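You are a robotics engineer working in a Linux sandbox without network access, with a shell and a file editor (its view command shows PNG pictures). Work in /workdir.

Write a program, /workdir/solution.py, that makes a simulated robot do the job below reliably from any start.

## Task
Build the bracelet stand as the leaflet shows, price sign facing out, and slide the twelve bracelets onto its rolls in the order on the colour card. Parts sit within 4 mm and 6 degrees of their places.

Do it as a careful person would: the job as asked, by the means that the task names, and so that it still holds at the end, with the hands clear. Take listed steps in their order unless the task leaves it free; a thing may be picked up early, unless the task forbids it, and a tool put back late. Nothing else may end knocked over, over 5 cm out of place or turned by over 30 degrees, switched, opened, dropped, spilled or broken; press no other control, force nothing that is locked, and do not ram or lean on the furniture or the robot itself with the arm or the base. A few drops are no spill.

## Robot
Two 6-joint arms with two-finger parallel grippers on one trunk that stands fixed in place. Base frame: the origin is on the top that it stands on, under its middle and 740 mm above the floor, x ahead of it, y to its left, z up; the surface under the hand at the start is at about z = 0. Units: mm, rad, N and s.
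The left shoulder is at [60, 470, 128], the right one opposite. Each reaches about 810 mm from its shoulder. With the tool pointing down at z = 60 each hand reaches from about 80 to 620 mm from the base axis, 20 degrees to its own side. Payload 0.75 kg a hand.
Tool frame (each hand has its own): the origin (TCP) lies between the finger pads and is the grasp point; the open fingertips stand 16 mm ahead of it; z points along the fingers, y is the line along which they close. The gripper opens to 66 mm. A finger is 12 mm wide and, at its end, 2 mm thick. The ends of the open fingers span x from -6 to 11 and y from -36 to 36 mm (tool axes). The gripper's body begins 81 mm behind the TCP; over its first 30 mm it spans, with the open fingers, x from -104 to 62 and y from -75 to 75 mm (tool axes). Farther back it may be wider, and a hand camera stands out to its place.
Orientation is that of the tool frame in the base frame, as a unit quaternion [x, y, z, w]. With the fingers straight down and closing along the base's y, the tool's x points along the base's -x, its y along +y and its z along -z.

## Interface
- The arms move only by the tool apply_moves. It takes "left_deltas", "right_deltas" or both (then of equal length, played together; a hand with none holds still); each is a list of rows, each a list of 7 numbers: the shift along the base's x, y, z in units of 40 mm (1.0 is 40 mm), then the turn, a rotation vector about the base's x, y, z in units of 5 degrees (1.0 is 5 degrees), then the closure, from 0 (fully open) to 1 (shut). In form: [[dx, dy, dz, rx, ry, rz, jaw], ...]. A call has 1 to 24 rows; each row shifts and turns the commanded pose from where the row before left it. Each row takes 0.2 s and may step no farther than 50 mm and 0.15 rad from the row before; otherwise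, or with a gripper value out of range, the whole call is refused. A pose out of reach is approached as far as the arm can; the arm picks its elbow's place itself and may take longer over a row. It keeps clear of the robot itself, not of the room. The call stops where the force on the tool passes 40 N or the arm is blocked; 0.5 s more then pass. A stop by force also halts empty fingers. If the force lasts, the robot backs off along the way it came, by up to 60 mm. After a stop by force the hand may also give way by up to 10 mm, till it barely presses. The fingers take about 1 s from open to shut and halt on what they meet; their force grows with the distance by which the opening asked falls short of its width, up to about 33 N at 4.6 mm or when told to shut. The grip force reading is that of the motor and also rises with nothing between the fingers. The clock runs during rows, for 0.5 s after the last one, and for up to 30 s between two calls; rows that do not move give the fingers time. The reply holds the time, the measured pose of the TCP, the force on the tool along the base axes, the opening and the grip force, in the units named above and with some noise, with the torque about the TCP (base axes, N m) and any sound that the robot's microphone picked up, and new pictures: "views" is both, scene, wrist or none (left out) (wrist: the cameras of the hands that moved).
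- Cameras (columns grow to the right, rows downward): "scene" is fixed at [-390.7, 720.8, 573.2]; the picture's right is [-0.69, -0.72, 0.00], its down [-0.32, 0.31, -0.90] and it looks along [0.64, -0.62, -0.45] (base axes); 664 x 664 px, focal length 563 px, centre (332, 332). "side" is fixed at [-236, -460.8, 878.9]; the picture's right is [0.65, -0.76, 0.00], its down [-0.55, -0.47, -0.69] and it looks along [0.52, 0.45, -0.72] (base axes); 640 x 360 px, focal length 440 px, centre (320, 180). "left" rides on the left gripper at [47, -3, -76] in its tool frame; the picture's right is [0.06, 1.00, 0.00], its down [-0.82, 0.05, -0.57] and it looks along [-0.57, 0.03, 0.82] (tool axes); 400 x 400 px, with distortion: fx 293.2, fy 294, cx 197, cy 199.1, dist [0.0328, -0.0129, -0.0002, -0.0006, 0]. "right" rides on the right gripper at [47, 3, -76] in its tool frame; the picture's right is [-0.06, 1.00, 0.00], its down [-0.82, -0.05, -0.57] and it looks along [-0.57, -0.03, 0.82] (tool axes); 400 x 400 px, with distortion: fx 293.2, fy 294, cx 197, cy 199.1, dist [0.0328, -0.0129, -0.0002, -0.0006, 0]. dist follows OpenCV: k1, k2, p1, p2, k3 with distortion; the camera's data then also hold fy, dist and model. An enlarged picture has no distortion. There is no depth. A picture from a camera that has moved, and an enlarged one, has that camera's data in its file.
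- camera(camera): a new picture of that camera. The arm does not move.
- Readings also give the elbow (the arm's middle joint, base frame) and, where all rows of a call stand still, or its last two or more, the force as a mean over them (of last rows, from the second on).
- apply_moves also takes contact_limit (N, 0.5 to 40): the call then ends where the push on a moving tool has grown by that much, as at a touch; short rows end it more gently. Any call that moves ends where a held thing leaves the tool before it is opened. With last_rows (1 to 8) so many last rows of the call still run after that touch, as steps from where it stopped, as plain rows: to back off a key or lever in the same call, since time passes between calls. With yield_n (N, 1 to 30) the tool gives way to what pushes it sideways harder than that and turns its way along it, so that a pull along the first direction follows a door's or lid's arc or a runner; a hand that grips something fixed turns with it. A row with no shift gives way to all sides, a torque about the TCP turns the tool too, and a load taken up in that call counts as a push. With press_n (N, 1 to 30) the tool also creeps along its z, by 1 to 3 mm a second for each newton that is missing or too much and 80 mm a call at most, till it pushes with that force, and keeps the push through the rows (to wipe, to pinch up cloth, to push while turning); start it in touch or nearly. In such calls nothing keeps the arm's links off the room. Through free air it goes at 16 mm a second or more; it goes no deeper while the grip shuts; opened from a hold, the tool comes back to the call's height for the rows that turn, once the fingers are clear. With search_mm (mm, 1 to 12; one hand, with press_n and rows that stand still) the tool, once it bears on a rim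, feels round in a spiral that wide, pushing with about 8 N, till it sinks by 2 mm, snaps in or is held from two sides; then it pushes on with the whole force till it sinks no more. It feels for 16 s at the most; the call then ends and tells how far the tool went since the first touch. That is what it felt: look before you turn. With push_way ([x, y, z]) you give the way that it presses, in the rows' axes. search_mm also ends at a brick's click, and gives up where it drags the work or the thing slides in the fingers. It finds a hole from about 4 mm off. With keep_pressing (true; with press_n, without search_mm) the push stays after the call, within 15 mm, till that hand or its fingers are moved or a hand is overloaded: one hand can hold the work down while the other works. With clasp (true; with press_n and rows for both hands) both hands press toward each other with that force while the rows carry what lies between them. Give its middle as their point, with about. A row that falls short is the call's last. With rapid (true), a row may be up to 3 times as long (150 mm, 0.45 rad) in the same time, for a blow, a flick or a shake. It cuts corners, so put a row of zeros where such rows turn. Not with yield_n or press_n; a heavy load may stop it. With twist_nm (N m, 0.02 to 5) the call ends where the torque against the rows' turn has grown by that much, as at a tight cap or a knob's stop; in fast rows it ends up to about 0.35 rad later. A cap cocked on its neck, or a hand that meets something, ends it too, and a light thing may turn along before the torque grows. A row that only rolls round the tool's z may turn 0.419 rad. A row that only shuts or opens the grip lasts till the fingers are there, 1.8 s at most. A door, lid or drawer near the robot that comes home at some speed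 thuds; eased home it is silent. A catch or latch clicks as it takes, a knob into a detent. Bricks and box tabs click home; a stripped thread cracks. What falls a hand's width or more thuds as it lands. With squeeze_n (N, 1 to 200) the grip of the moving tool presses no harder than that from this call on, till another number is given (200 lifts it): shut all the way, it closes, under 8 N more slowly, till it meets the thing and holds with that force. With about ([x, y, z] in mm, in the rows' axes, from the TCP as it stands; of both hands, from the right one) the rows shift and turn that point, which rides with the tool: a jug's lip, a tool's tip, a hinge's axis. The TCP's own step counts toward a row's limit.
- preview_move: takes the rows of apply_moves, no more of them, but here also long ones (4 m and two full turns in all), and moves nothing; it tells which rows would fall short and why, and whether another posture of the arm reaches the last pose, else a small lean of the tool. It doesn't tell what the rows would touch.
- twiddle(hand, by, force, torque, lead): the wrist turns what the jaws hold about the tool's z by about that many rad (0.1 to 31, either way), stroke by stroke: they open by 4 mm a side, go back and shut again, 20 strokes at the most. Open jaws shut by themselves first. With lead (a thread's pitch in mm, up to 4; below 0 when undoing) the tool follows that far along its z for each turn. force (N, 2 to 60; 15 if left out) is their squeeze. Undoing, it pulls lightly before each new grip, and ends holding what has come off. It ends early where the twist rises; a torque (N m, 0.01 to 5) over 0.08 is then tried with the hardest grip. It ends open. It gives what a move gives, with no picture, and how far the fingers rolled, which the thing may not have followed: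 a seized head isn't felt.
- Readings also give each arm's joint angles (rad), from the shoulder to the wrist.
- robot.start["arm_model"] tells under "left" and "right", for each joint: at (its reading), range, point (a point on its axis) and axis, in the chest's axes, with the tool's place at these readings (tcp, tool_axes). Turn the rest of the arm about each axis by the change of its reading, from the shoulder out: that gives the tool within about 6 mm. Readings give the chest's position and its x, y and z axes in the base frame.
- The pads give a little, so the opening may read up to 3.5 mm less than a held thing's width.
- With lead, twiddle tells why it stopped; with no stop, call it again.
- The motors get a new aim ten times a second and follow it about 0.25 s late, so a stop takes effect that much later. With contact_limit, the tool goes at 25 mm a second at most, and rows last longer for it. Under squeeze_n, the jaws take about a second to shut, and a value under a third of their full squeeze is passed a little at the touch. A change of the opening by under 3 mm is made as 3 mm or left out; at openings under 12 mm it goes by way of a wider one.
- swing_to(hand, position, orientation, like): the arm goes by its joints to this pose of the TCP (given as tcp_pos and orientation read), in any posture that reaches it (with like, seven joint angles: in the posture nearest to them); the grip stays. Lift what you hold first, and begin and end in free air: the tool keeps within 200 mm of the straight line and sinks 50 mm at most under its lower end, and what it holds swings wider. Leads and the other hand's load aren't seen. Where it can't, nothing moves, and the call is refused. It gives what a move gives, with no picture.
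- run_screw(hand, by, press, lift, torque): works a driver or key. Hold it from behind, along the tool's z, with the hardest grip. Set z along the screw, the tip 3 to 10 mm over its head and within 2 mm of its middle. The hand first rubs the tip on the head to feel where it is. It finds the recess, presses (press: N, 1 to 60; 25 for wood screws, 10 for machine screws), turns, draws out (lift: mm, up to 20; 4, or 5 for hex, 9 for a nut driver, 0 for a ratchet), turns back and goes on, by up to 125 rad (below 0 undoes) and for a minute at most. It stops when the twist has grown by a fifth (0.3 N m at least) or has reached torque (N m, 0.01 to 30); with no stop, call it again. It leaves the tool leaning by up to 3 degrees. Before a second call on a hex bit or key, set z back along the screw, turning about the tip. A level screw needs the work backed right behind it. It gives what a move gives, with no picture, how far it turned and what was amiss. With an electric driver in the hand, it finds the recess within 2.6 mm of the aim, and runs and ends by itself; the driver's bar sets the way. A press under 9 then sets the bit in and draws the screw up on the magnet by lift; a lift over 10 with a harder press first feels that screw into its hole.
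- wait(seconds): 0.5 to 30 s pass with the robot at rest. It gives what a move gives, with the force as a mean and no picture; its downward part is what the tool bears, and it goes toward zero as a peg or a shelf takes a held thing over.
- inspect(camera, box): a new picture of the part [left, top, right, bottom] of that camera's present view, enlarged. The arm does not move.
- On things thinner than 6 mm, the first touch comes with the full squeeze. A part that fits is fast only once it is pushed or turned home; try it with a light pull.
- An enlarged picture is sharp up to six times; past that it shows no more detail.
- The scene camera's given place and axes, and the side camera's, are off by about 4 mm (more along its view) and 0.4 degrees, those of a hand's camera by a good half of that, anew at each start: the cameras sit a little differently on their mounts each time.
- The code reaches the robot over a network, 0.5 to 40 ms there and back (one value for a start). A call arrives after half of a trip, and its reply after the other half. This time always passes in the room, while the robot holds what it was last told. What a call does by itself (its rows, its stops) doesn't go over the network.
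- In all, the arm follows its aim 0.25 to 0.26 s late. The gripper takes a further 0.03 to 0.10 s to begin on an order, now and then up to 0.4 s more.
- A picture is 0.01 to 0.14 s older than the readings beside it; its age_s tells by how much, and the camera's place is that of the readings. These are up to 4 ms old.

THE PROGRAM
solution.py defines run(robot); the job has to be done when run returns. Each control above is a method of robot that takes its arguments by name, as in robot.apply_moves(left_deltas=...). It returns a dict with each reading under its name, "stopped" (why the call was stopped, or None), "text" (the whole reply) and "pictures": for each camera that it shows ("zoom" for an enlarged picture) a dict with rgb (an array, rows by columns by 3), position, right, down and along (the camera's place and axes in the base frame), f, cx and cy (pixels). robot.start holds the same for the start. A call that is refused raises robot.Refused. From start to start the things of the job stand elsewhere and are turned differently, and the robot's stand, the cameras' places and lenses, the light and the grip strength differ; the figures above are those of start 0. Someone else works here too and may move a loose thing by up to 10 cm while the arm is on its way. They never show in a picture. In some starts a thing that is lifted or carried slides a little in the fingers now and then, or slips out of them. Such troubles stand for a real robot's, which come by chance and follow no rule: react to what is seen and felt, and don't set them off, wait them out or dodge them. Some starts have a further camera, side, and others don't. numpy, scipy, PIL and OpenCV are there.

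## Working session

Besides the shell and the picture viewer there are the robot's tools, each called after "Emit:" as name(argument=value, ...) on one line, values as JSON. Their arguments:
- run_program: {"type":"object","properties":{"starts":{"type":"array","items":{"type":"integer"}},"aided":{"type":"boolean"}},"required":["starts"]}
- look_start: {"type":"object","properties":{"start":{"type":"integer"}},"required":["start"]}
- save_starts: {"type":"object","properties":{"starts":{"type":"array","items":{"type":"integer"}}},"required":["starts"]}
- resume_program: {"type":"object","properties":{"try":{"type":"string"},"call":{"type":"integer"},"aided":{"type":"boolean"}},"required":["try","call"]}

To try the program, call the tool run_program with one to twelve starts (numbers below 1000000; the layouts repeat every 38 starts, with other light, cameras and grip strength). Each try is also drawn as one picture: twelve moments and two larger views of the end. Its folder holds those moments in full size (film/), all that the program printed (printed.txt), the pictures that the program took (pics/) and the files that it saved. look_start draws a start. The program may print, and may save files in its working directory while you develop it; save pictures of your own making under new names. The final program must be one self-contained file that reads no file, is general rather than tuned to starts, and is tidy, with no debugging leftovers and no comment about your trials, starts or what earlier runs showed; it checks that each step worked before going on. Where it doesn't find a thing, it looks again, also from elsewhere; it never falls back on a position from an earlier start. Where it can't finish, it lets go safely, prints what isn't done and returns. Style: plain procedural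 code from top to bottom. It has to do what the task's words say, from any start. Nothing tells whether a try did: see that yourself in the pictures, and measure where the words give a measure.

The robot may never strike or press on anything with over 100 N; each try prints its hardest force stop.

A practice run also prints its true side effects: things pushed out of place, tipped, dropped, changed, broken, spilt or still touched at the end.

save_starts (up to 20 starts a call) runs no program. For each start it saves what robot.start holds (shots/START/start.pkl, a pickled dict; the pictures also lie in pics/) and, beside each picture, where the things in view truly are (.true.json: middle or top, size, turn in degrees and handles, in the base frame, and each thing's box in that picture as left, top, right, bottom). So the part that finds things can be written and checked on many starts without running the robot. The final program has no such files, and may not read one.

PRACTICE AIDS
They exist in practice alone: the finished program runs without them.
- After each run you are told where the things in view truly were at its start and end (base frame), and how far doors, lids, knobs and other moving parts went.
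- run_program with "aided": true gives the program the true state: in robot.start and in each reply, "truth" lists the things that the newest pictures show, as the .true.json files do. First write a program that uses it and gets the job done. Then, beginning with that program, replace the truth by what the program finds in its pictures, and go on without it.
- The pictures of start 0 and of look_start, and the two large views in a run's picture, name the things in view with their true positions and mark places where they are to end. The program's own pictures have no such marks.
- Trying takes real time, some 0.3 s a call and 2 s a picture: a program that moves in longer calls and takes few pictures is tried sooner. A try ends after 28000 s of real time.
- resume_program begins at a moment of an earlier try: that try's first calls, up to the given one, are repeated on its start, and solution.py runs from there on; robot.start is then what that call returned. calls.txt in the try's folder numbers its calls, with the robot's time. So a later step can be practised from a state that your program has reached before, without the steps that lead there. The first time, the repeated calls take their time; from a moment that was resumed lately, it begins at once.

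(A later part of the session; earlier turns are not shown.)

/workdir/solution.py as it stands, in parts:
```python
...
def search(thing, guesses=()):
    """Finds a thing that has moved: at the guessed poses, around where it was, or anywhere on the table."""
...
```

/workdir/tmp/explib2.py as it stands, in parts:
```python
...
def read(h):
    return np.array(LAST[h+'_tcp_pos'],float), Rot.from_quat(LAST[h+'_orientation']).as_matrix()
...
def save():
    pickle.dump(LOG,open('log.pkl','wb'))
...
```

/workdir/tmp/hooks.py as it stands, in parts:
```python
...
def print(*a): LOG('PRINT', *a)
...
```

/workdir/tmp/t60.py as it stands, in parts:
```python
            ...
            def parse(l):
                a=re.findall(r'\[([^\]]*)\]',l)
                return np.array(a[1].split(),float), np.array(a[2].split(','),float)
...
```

View /workdir/tmp/o_fin.png

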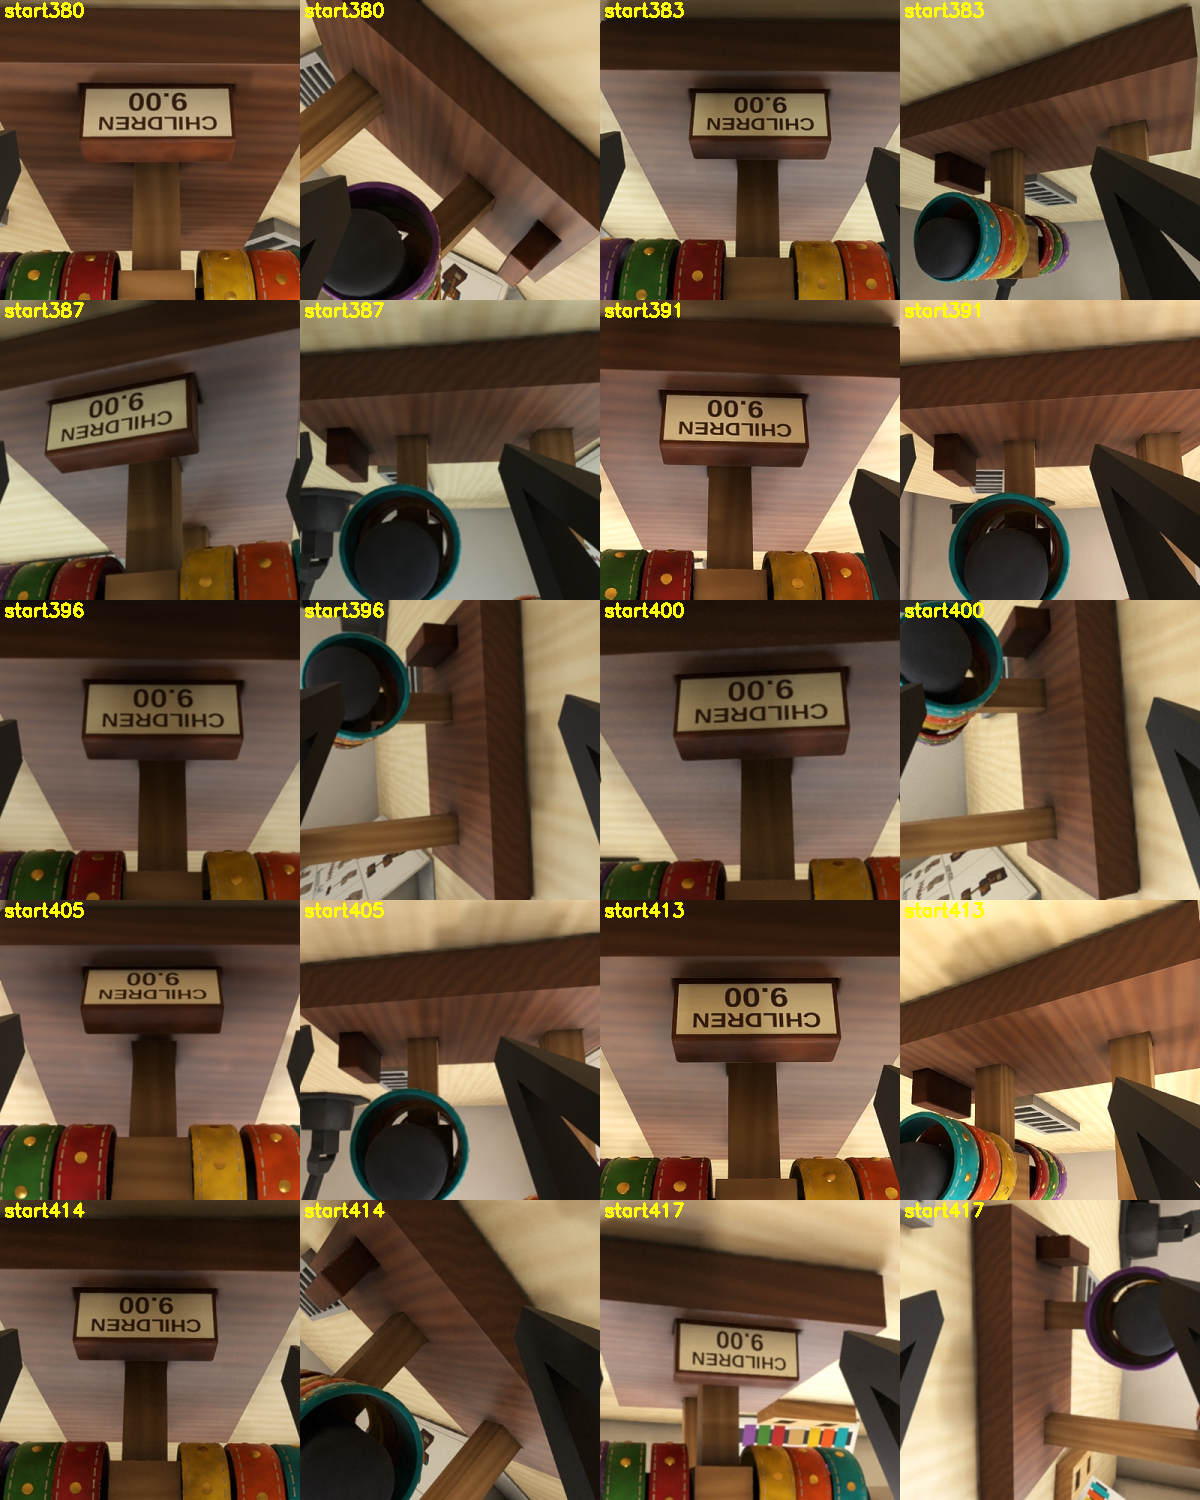

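View /workdir/runs/061_start417/film.png

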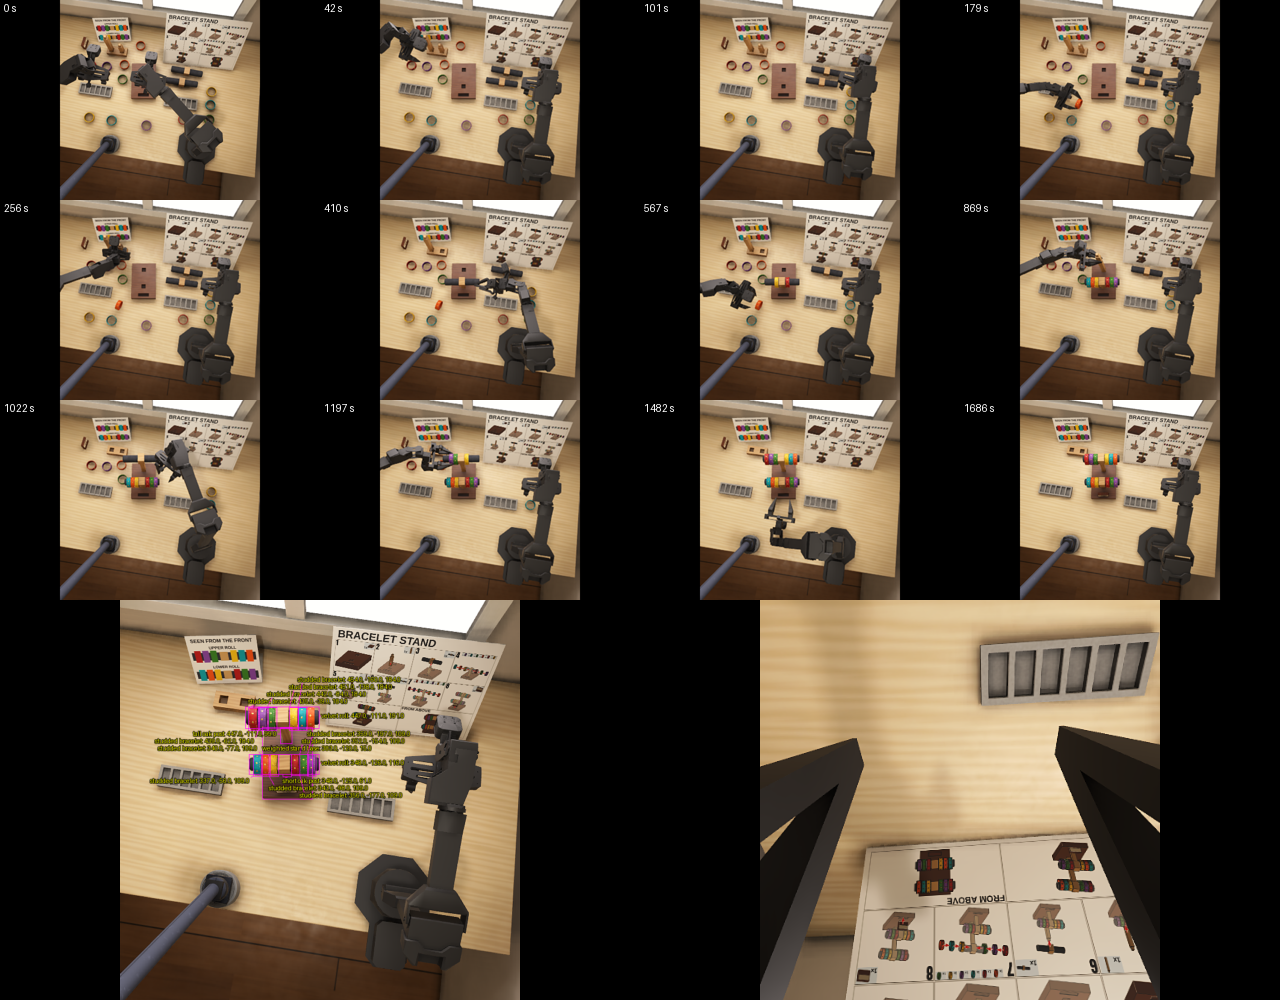

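```bash
cd /workdir; python3 - <<'E'
from PIL import Image, ImageDraw
import glob
tiles=[]
for d in sorted(glob.glob('runs/061_start*')):
    f=sorted(glob.glob(d+'/film/*.png'))[-1]
    im=Image.open(f).convert('RGB'); w,h=im.size
    t=im.crop((int(.05*w),int(.03*h),int(.75*w),int(.62*h))).resize((475,400),Image.LANCZOS)
    ImageDraw.Draw(t).text((5,385),d[-8:],fill=(0,0,255)); tiles.append(t)
print(w,h)
o=Image.new('RGB',(475*4,1200))
for k,t in enumerate(tiles): o.paste(t,((k%4)*475,(k//4)*400))
o.save('tmp/o_end.png')
E
ls runs/061_start417/pics | tail -24 | tr '\n' ' '; tail -95 runs/061_start417/calls.txt | cut -c1-150 | head -80
```

```text
640 400
762_left.json 762_left.png 766_left.json 766_left.png 786_right.json 786_right.png 789_right.json 789_right.png 797_right.json 797_right.png 809_right.json 809_right.png 816_right.json 816_right.png 823_zoom.json 823_zoom.png 825_zoom.json 825_zoom.png 827_zoom.json 827_zoom.png 841_zoom.json 841_zoom.png 844_zoom.json 844_zoom.png 693 1471.7 s apply_moves
694 1471.7 s inspect
695 1477.8 s apply_moves
696 1482.3 s apply_moves
697 1482.3 s inspect
698 1488.5 s apply_moves
699 1492.2 s apply_moves
700 1495.2 s apply_moves
701 1495.2 s camera
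702 1500.8 s apply_moves
703 1506.1 s apply_moves
704 1506.1 s camera
705 1510.7 s apply_moves
706 1516.0 s apply_moves
707 1520.8 s apply_moves
708 1520.8 s camera
709 1522.2 s apply_moves
710 1523.7 s apply_moves
711 1525.1 s apply_moves
712 1526.8 s apply_moves
713 1528.5 s apply_moves
714 1533.8 s apply_moves
715 1534.6 s apply_moves
716 1536.0 s apply_moves
717 1537.1 s apply_moves
718 1538.2 s apply_moves
719 1539.3 s apply_moves
720 1540.5 s apply_moves
721 1541.7 s apply_moves
722 1542.8 s apply_moves
723 1544.3 s apply_moves
724 1546.4 s apply_moves
725 1551.9 s apply_moves
726 1552.6 s apply_moves
727 1557.0 s apply_moves
728 1557.0 s camera
729 1562.5 s apply_moves
730 1562.5 s camera
731 1563.9 s apply_moves
732 1565.7 s apply_moves
733 1567.0 s apply_moves
734 1568.3 s apply_moves
735 1569.8 s apply_moves
736 1571.5 s apply_moves
737 1576.7 s apply_moves
738 1576.7 s camera
739 1578.9 s apply_moves
740 1580.6 s apply_moves
741 1585.9 s apply_moves
742 1588.2 s apply_moves
743 1590.0 s apply_moves
744 1591.8 s apply_moves
745 1593.1 s apply_moves
746 1594.4 s apply_moves
747 1595.7 s apply_moves
748 1597.3 s apply_moves
749 1598.6 s apply_moves
750 1598.6 s camera
751 1600.5 s apply_moves
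752 1602.2 s apply_moves
753 1607.5 s apply_moves
754 1609.9 s apply_moves
755 1611.4 s apply_moves
756 1613.1 s apply_moves
757 1613.1 s camera
758 1615.0 s apply_moves
759 1616.3 s apply_moves
760 1618.1 s apply_moves
761 1619.6 s apply_moves
762 1625.4 s apply_moves
763 1628.5 s apply_moves
764 1628.5 s inspect
765 1633.9 s apply_moves
766 1633.9 s inspect
767 1638.5 s apply_moves
768 1638.5 s inspect
769 1644.4 s apply_moves
770 1646.3 s apply_moves
771 1647.8 s apply_moves
772 1649.5 s apply_moves
```

View /workdir/tmp/o_end.png

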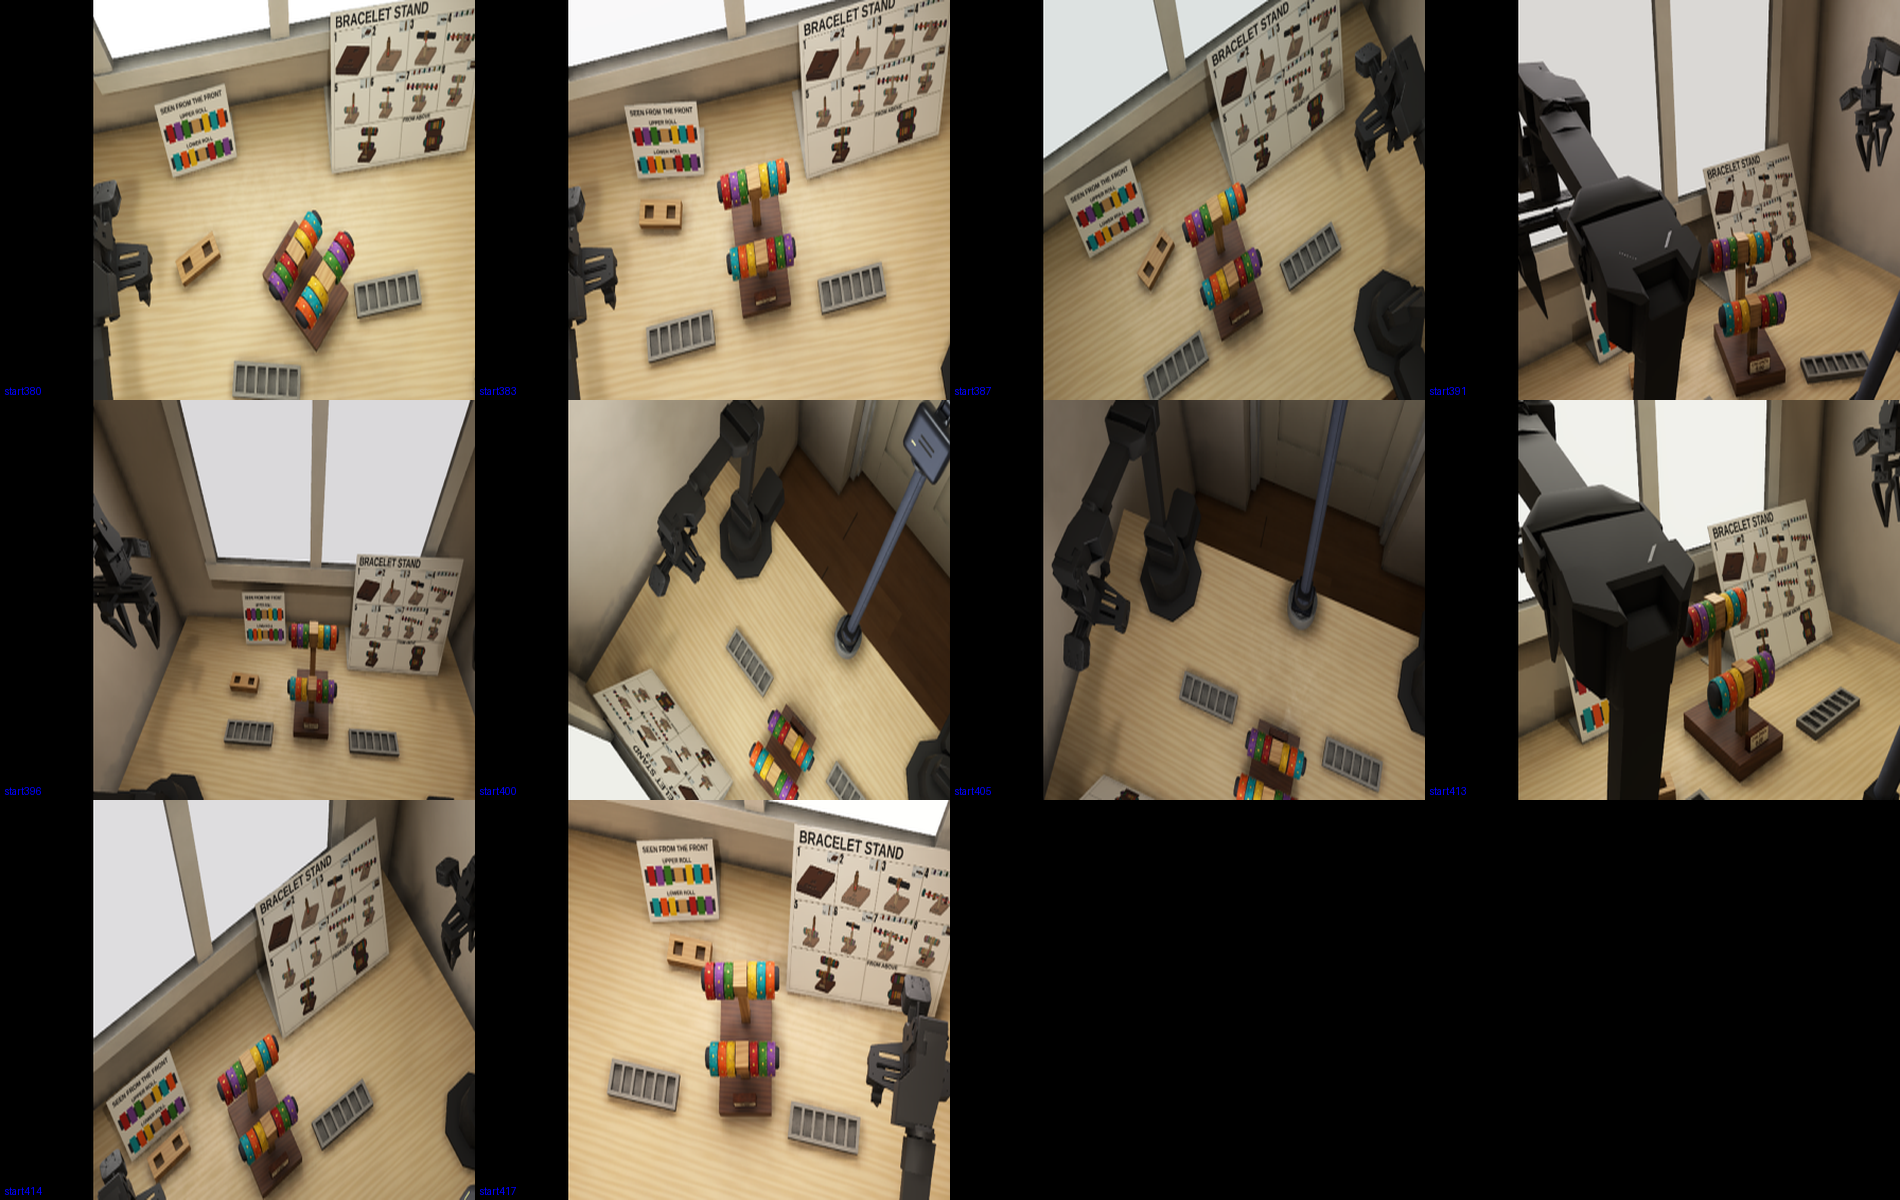

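```bash
cd /workdir; python3 - <<'E'
from PIL import Image, ImageDraw
import glob
o=Image.new('RGB',(1600,1500))
for k,s in enumerate((400,405)):
    f=sorted(glob.glob('runs/061_start%d/film/*.png'%s))[-1]
    im=Image.open(f).convert('RGB').crop((170,170,370,345)).resize((800,700),Image.LANCZOS)
    o.paste(im,(800*k,0))
for k,n in enumerate('786_right 789_right 797_right 809_right 816_right 823_zoom 825_zoom 841_zoom'.split()):
    im=Image.open('runs/061_start417/pics/%s.png'%n).convert('RGB').resize((400,400))
    ImageDraw.Draw(im).text((5,5),n,fill=(0,255,255))
    o.paste(im,((k%4)*400,700+(k//4)*400))
o.save('tmp/o.png')
E
sed -n '/^def set_peg/,/^def set_roll/p' solution.py; sed -n '/^def check_sunk/,/^def /p' solution.py
```

```text
def set_peg(thing, job):
    """Dips one corner of a post or the sign into its socket, wiggles it into the socket's corner and rights it."""
    hand, half, place = thing['hand'], PEGS[thing['kind']], easiest(thing, *place_for(job))
    leaning = tool_for(thing, np.array([cocked(place, half, corner, 0) for corner in CORNERS]))
    costs = effort(hand, leaning, thing['width'], 25 * Z, all_but(thing), leeway=1).clip(max=99) - joint_room(inverse(hand, leaning))
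    corner = CORNERS[np.argmin(costs + 2 * (np.arange(4) != RANDOM.integers(4)) * (job['tries'] > 1))]

    def tool_at(*stage):
        return tool_for(thing, cocked(place, half, corner, *stage))

    travel(hand, inverse(hand, tool_at(22)))
    before, stand = thing['pose'], [the('base')] + framework()
    label_in_view = thing['kind'] == 'sign' and (inv(thing['grip']) @ thing['eye'])[1, 3] < -45
    in_own_view = label_in_view and job['tries'] % 3 and sight_held(thing, stand, 2.5, 5)
    if not in_own_view and not measure(other(hand), [thing]):
        raise Setback('the %s does not show in the hand' % name_of(thing))
    check_hold(thing, before, place, LIFT)
    move(hand, tool_at(11), speed=6)
    WAY_OUT[hand] = frame(15 * Z) @ tool_pose(hand)
    settle(hand, tool_at(3), -Z, 1.5)
    move(hand, *[tool_at(*stage) for stage in DIPS], speed=2.5, in_touch=True)
    check_sunk(thing, place[2, 3] + DEPTH - 3.5)
    WAY_OUT[hand] = tool_for(thing, frame(LIFT) @ place)
    for height, slack in ((6, 7), (1, 6)):
        lower(thing, frame(height * Z) @ place, slack)
    if in_own_view and not (sight_held(thing, stand, 2) and misplacement(thing, job)[0] < 6):
        raise Setback('the %s does not show in its socket' % name_of(thing))
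    let_go(thing)
    thing['pose'] = place
    return measure(hand, [thing])


def set_roll(roll, job):
def check_sunk(thing, height):
    """Starts afresh unless a held thing is down to a height. Under a firm push it may only have slid in the fingers."""
    if thing['pose'][2, 3] > height or READINGS[thing['hand'] + '_ft_force'][2] > 12:
        ease(thing['hand'])
        raise Setback('the %s does not go in' % name_of(thing))


def lower(thing, goal, slack):
```

View /workdir/tmp/o.png

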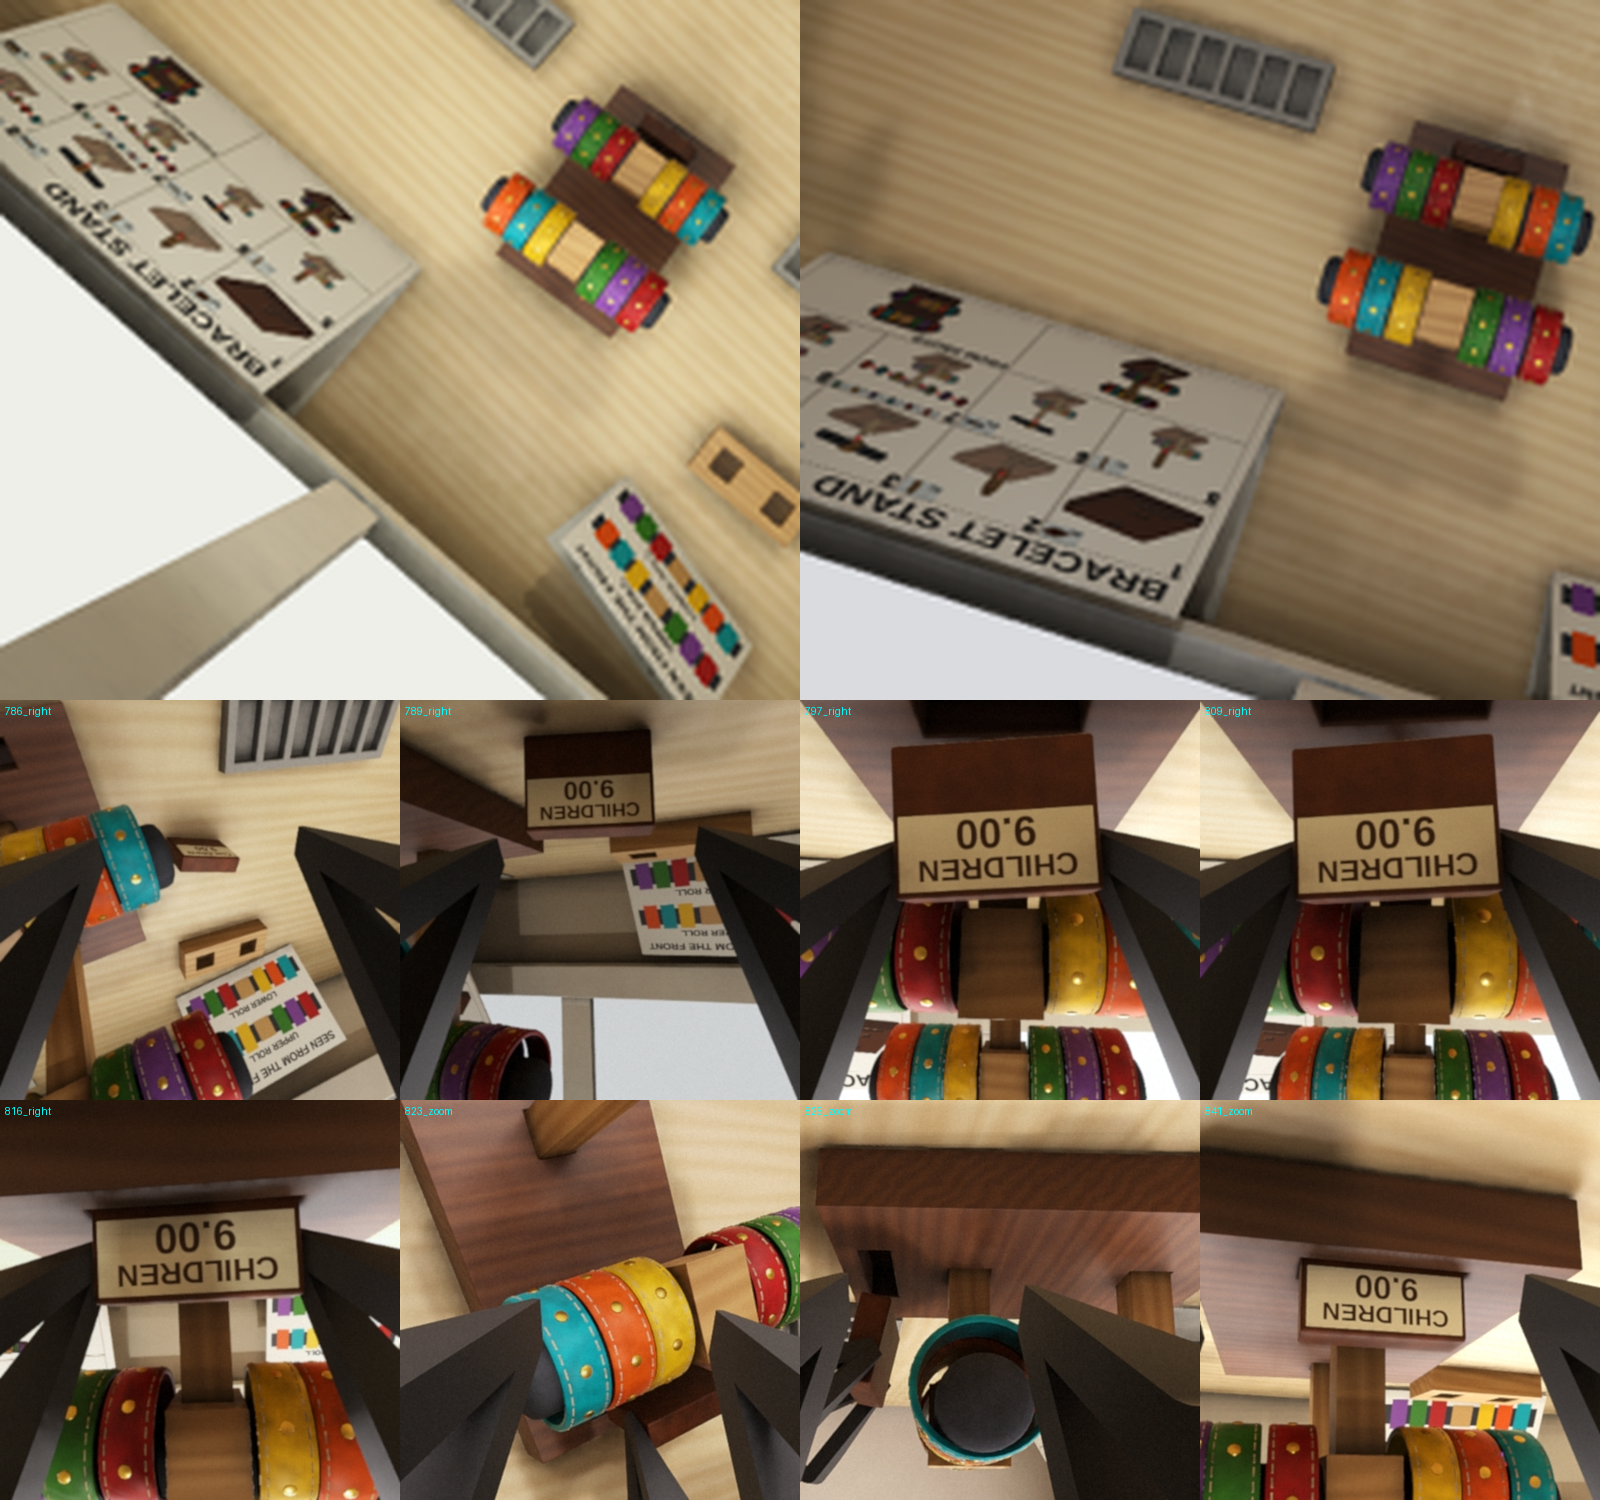

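```bash
cd /workdir; cmp solution.py tmp/final_061.py && echo same; head -40 solution.py; python3 - <<'E'
import tokenize,ast,re
src=open('solution.py').read()
texts=[t.string for t in tokenize.generate_tokens(open('solution.py').readline) if t.type==tokenize.COMMENT]
texts+=[ast.get_docstring(n) for n in ast.walk(ast.parse(src)) if isinstance(n,(ast.FunctionDef,ast.Module,ast.ClassDef)) and ast.get_docstring(n)]
for t in texts:
    if re.search(r'\b(trial|starts?|runs?|earlier|practice|debug|TODO|seen in|layout|tuned|test)\b',t,re.I): print('>>',t[:200])
E
grep -n "^import\|^from\|^class\|sleep" solution.py
```

```text
same
"""Builds the bracelet stand and threads the twelve bracelets onto its rolls.

The hand cameras find every part by its colour and edges. Both arms are calibrated on the
stand's base, each part is looked at again just before it is taken, and each placement is
measured before the next step begins. Lengths are in mm, poses are 4 x 4 matrices.
"""
import cv2
import numpy as np
from numpy.linalg import inv, norm
from scipy.ndimage import gaussian_filter1d
from scipy.optimize import least_squares
from scipy.spatial.distance import cdist
from scipy.spatial.transform import Rotation

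DEG = np.pi / 180
X, Y, Z = np.eye(3)
HANDS = ('left', 'right')
RANDOM = np.random.default_rng(0)


class Setback(Exception):
    """A step did not work out and has to be tried afresh."""


# ---------------------------------------------------------------- poses

def frame(shift=(0, 0, 0), rotation=(0, 0, 0)):
    shift, rotation = np.broadcast_arrays(np.asarray(shift, float), np.asarray(rotation, float))
    pose = np.zeros(shift.shape[:-1] + (4, 4))
    pose[..., :3, :3] = Rotation.from_rotvec(rotation.reshape(-1, 3).copy()).as_matrix().reshape(shift.shape + (3,))
    pose[..., :3, 3] = shift
    pose[..., 3, 3] = 1
    return pose


def turn(axis, angle):
    return frame(rotation=np.multiply.outer(angle, axis))


def apply(pose, points):
>> Repeats a step of a task, and starts afresh after each setback. Tells whether the task got done.
>> Starts afresh if a thing is found to have turned far in the hand, or so that the hand has no room at its place.
>> Starts afresh unless a held thing is down to a height. Under a firm push it may only have slid in the fingers.
7:import cv2
8:import numpy as np
9:from numpy.linalg import inv, norm
10:from scipy.ndimage import gaussian_filter1d
11:from scipy.optimize import least_squares
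12:from scipy.spatial.distance import cdist
13:from scipy.spatial.transform import Rotation
21:class Setback(Exception):
```

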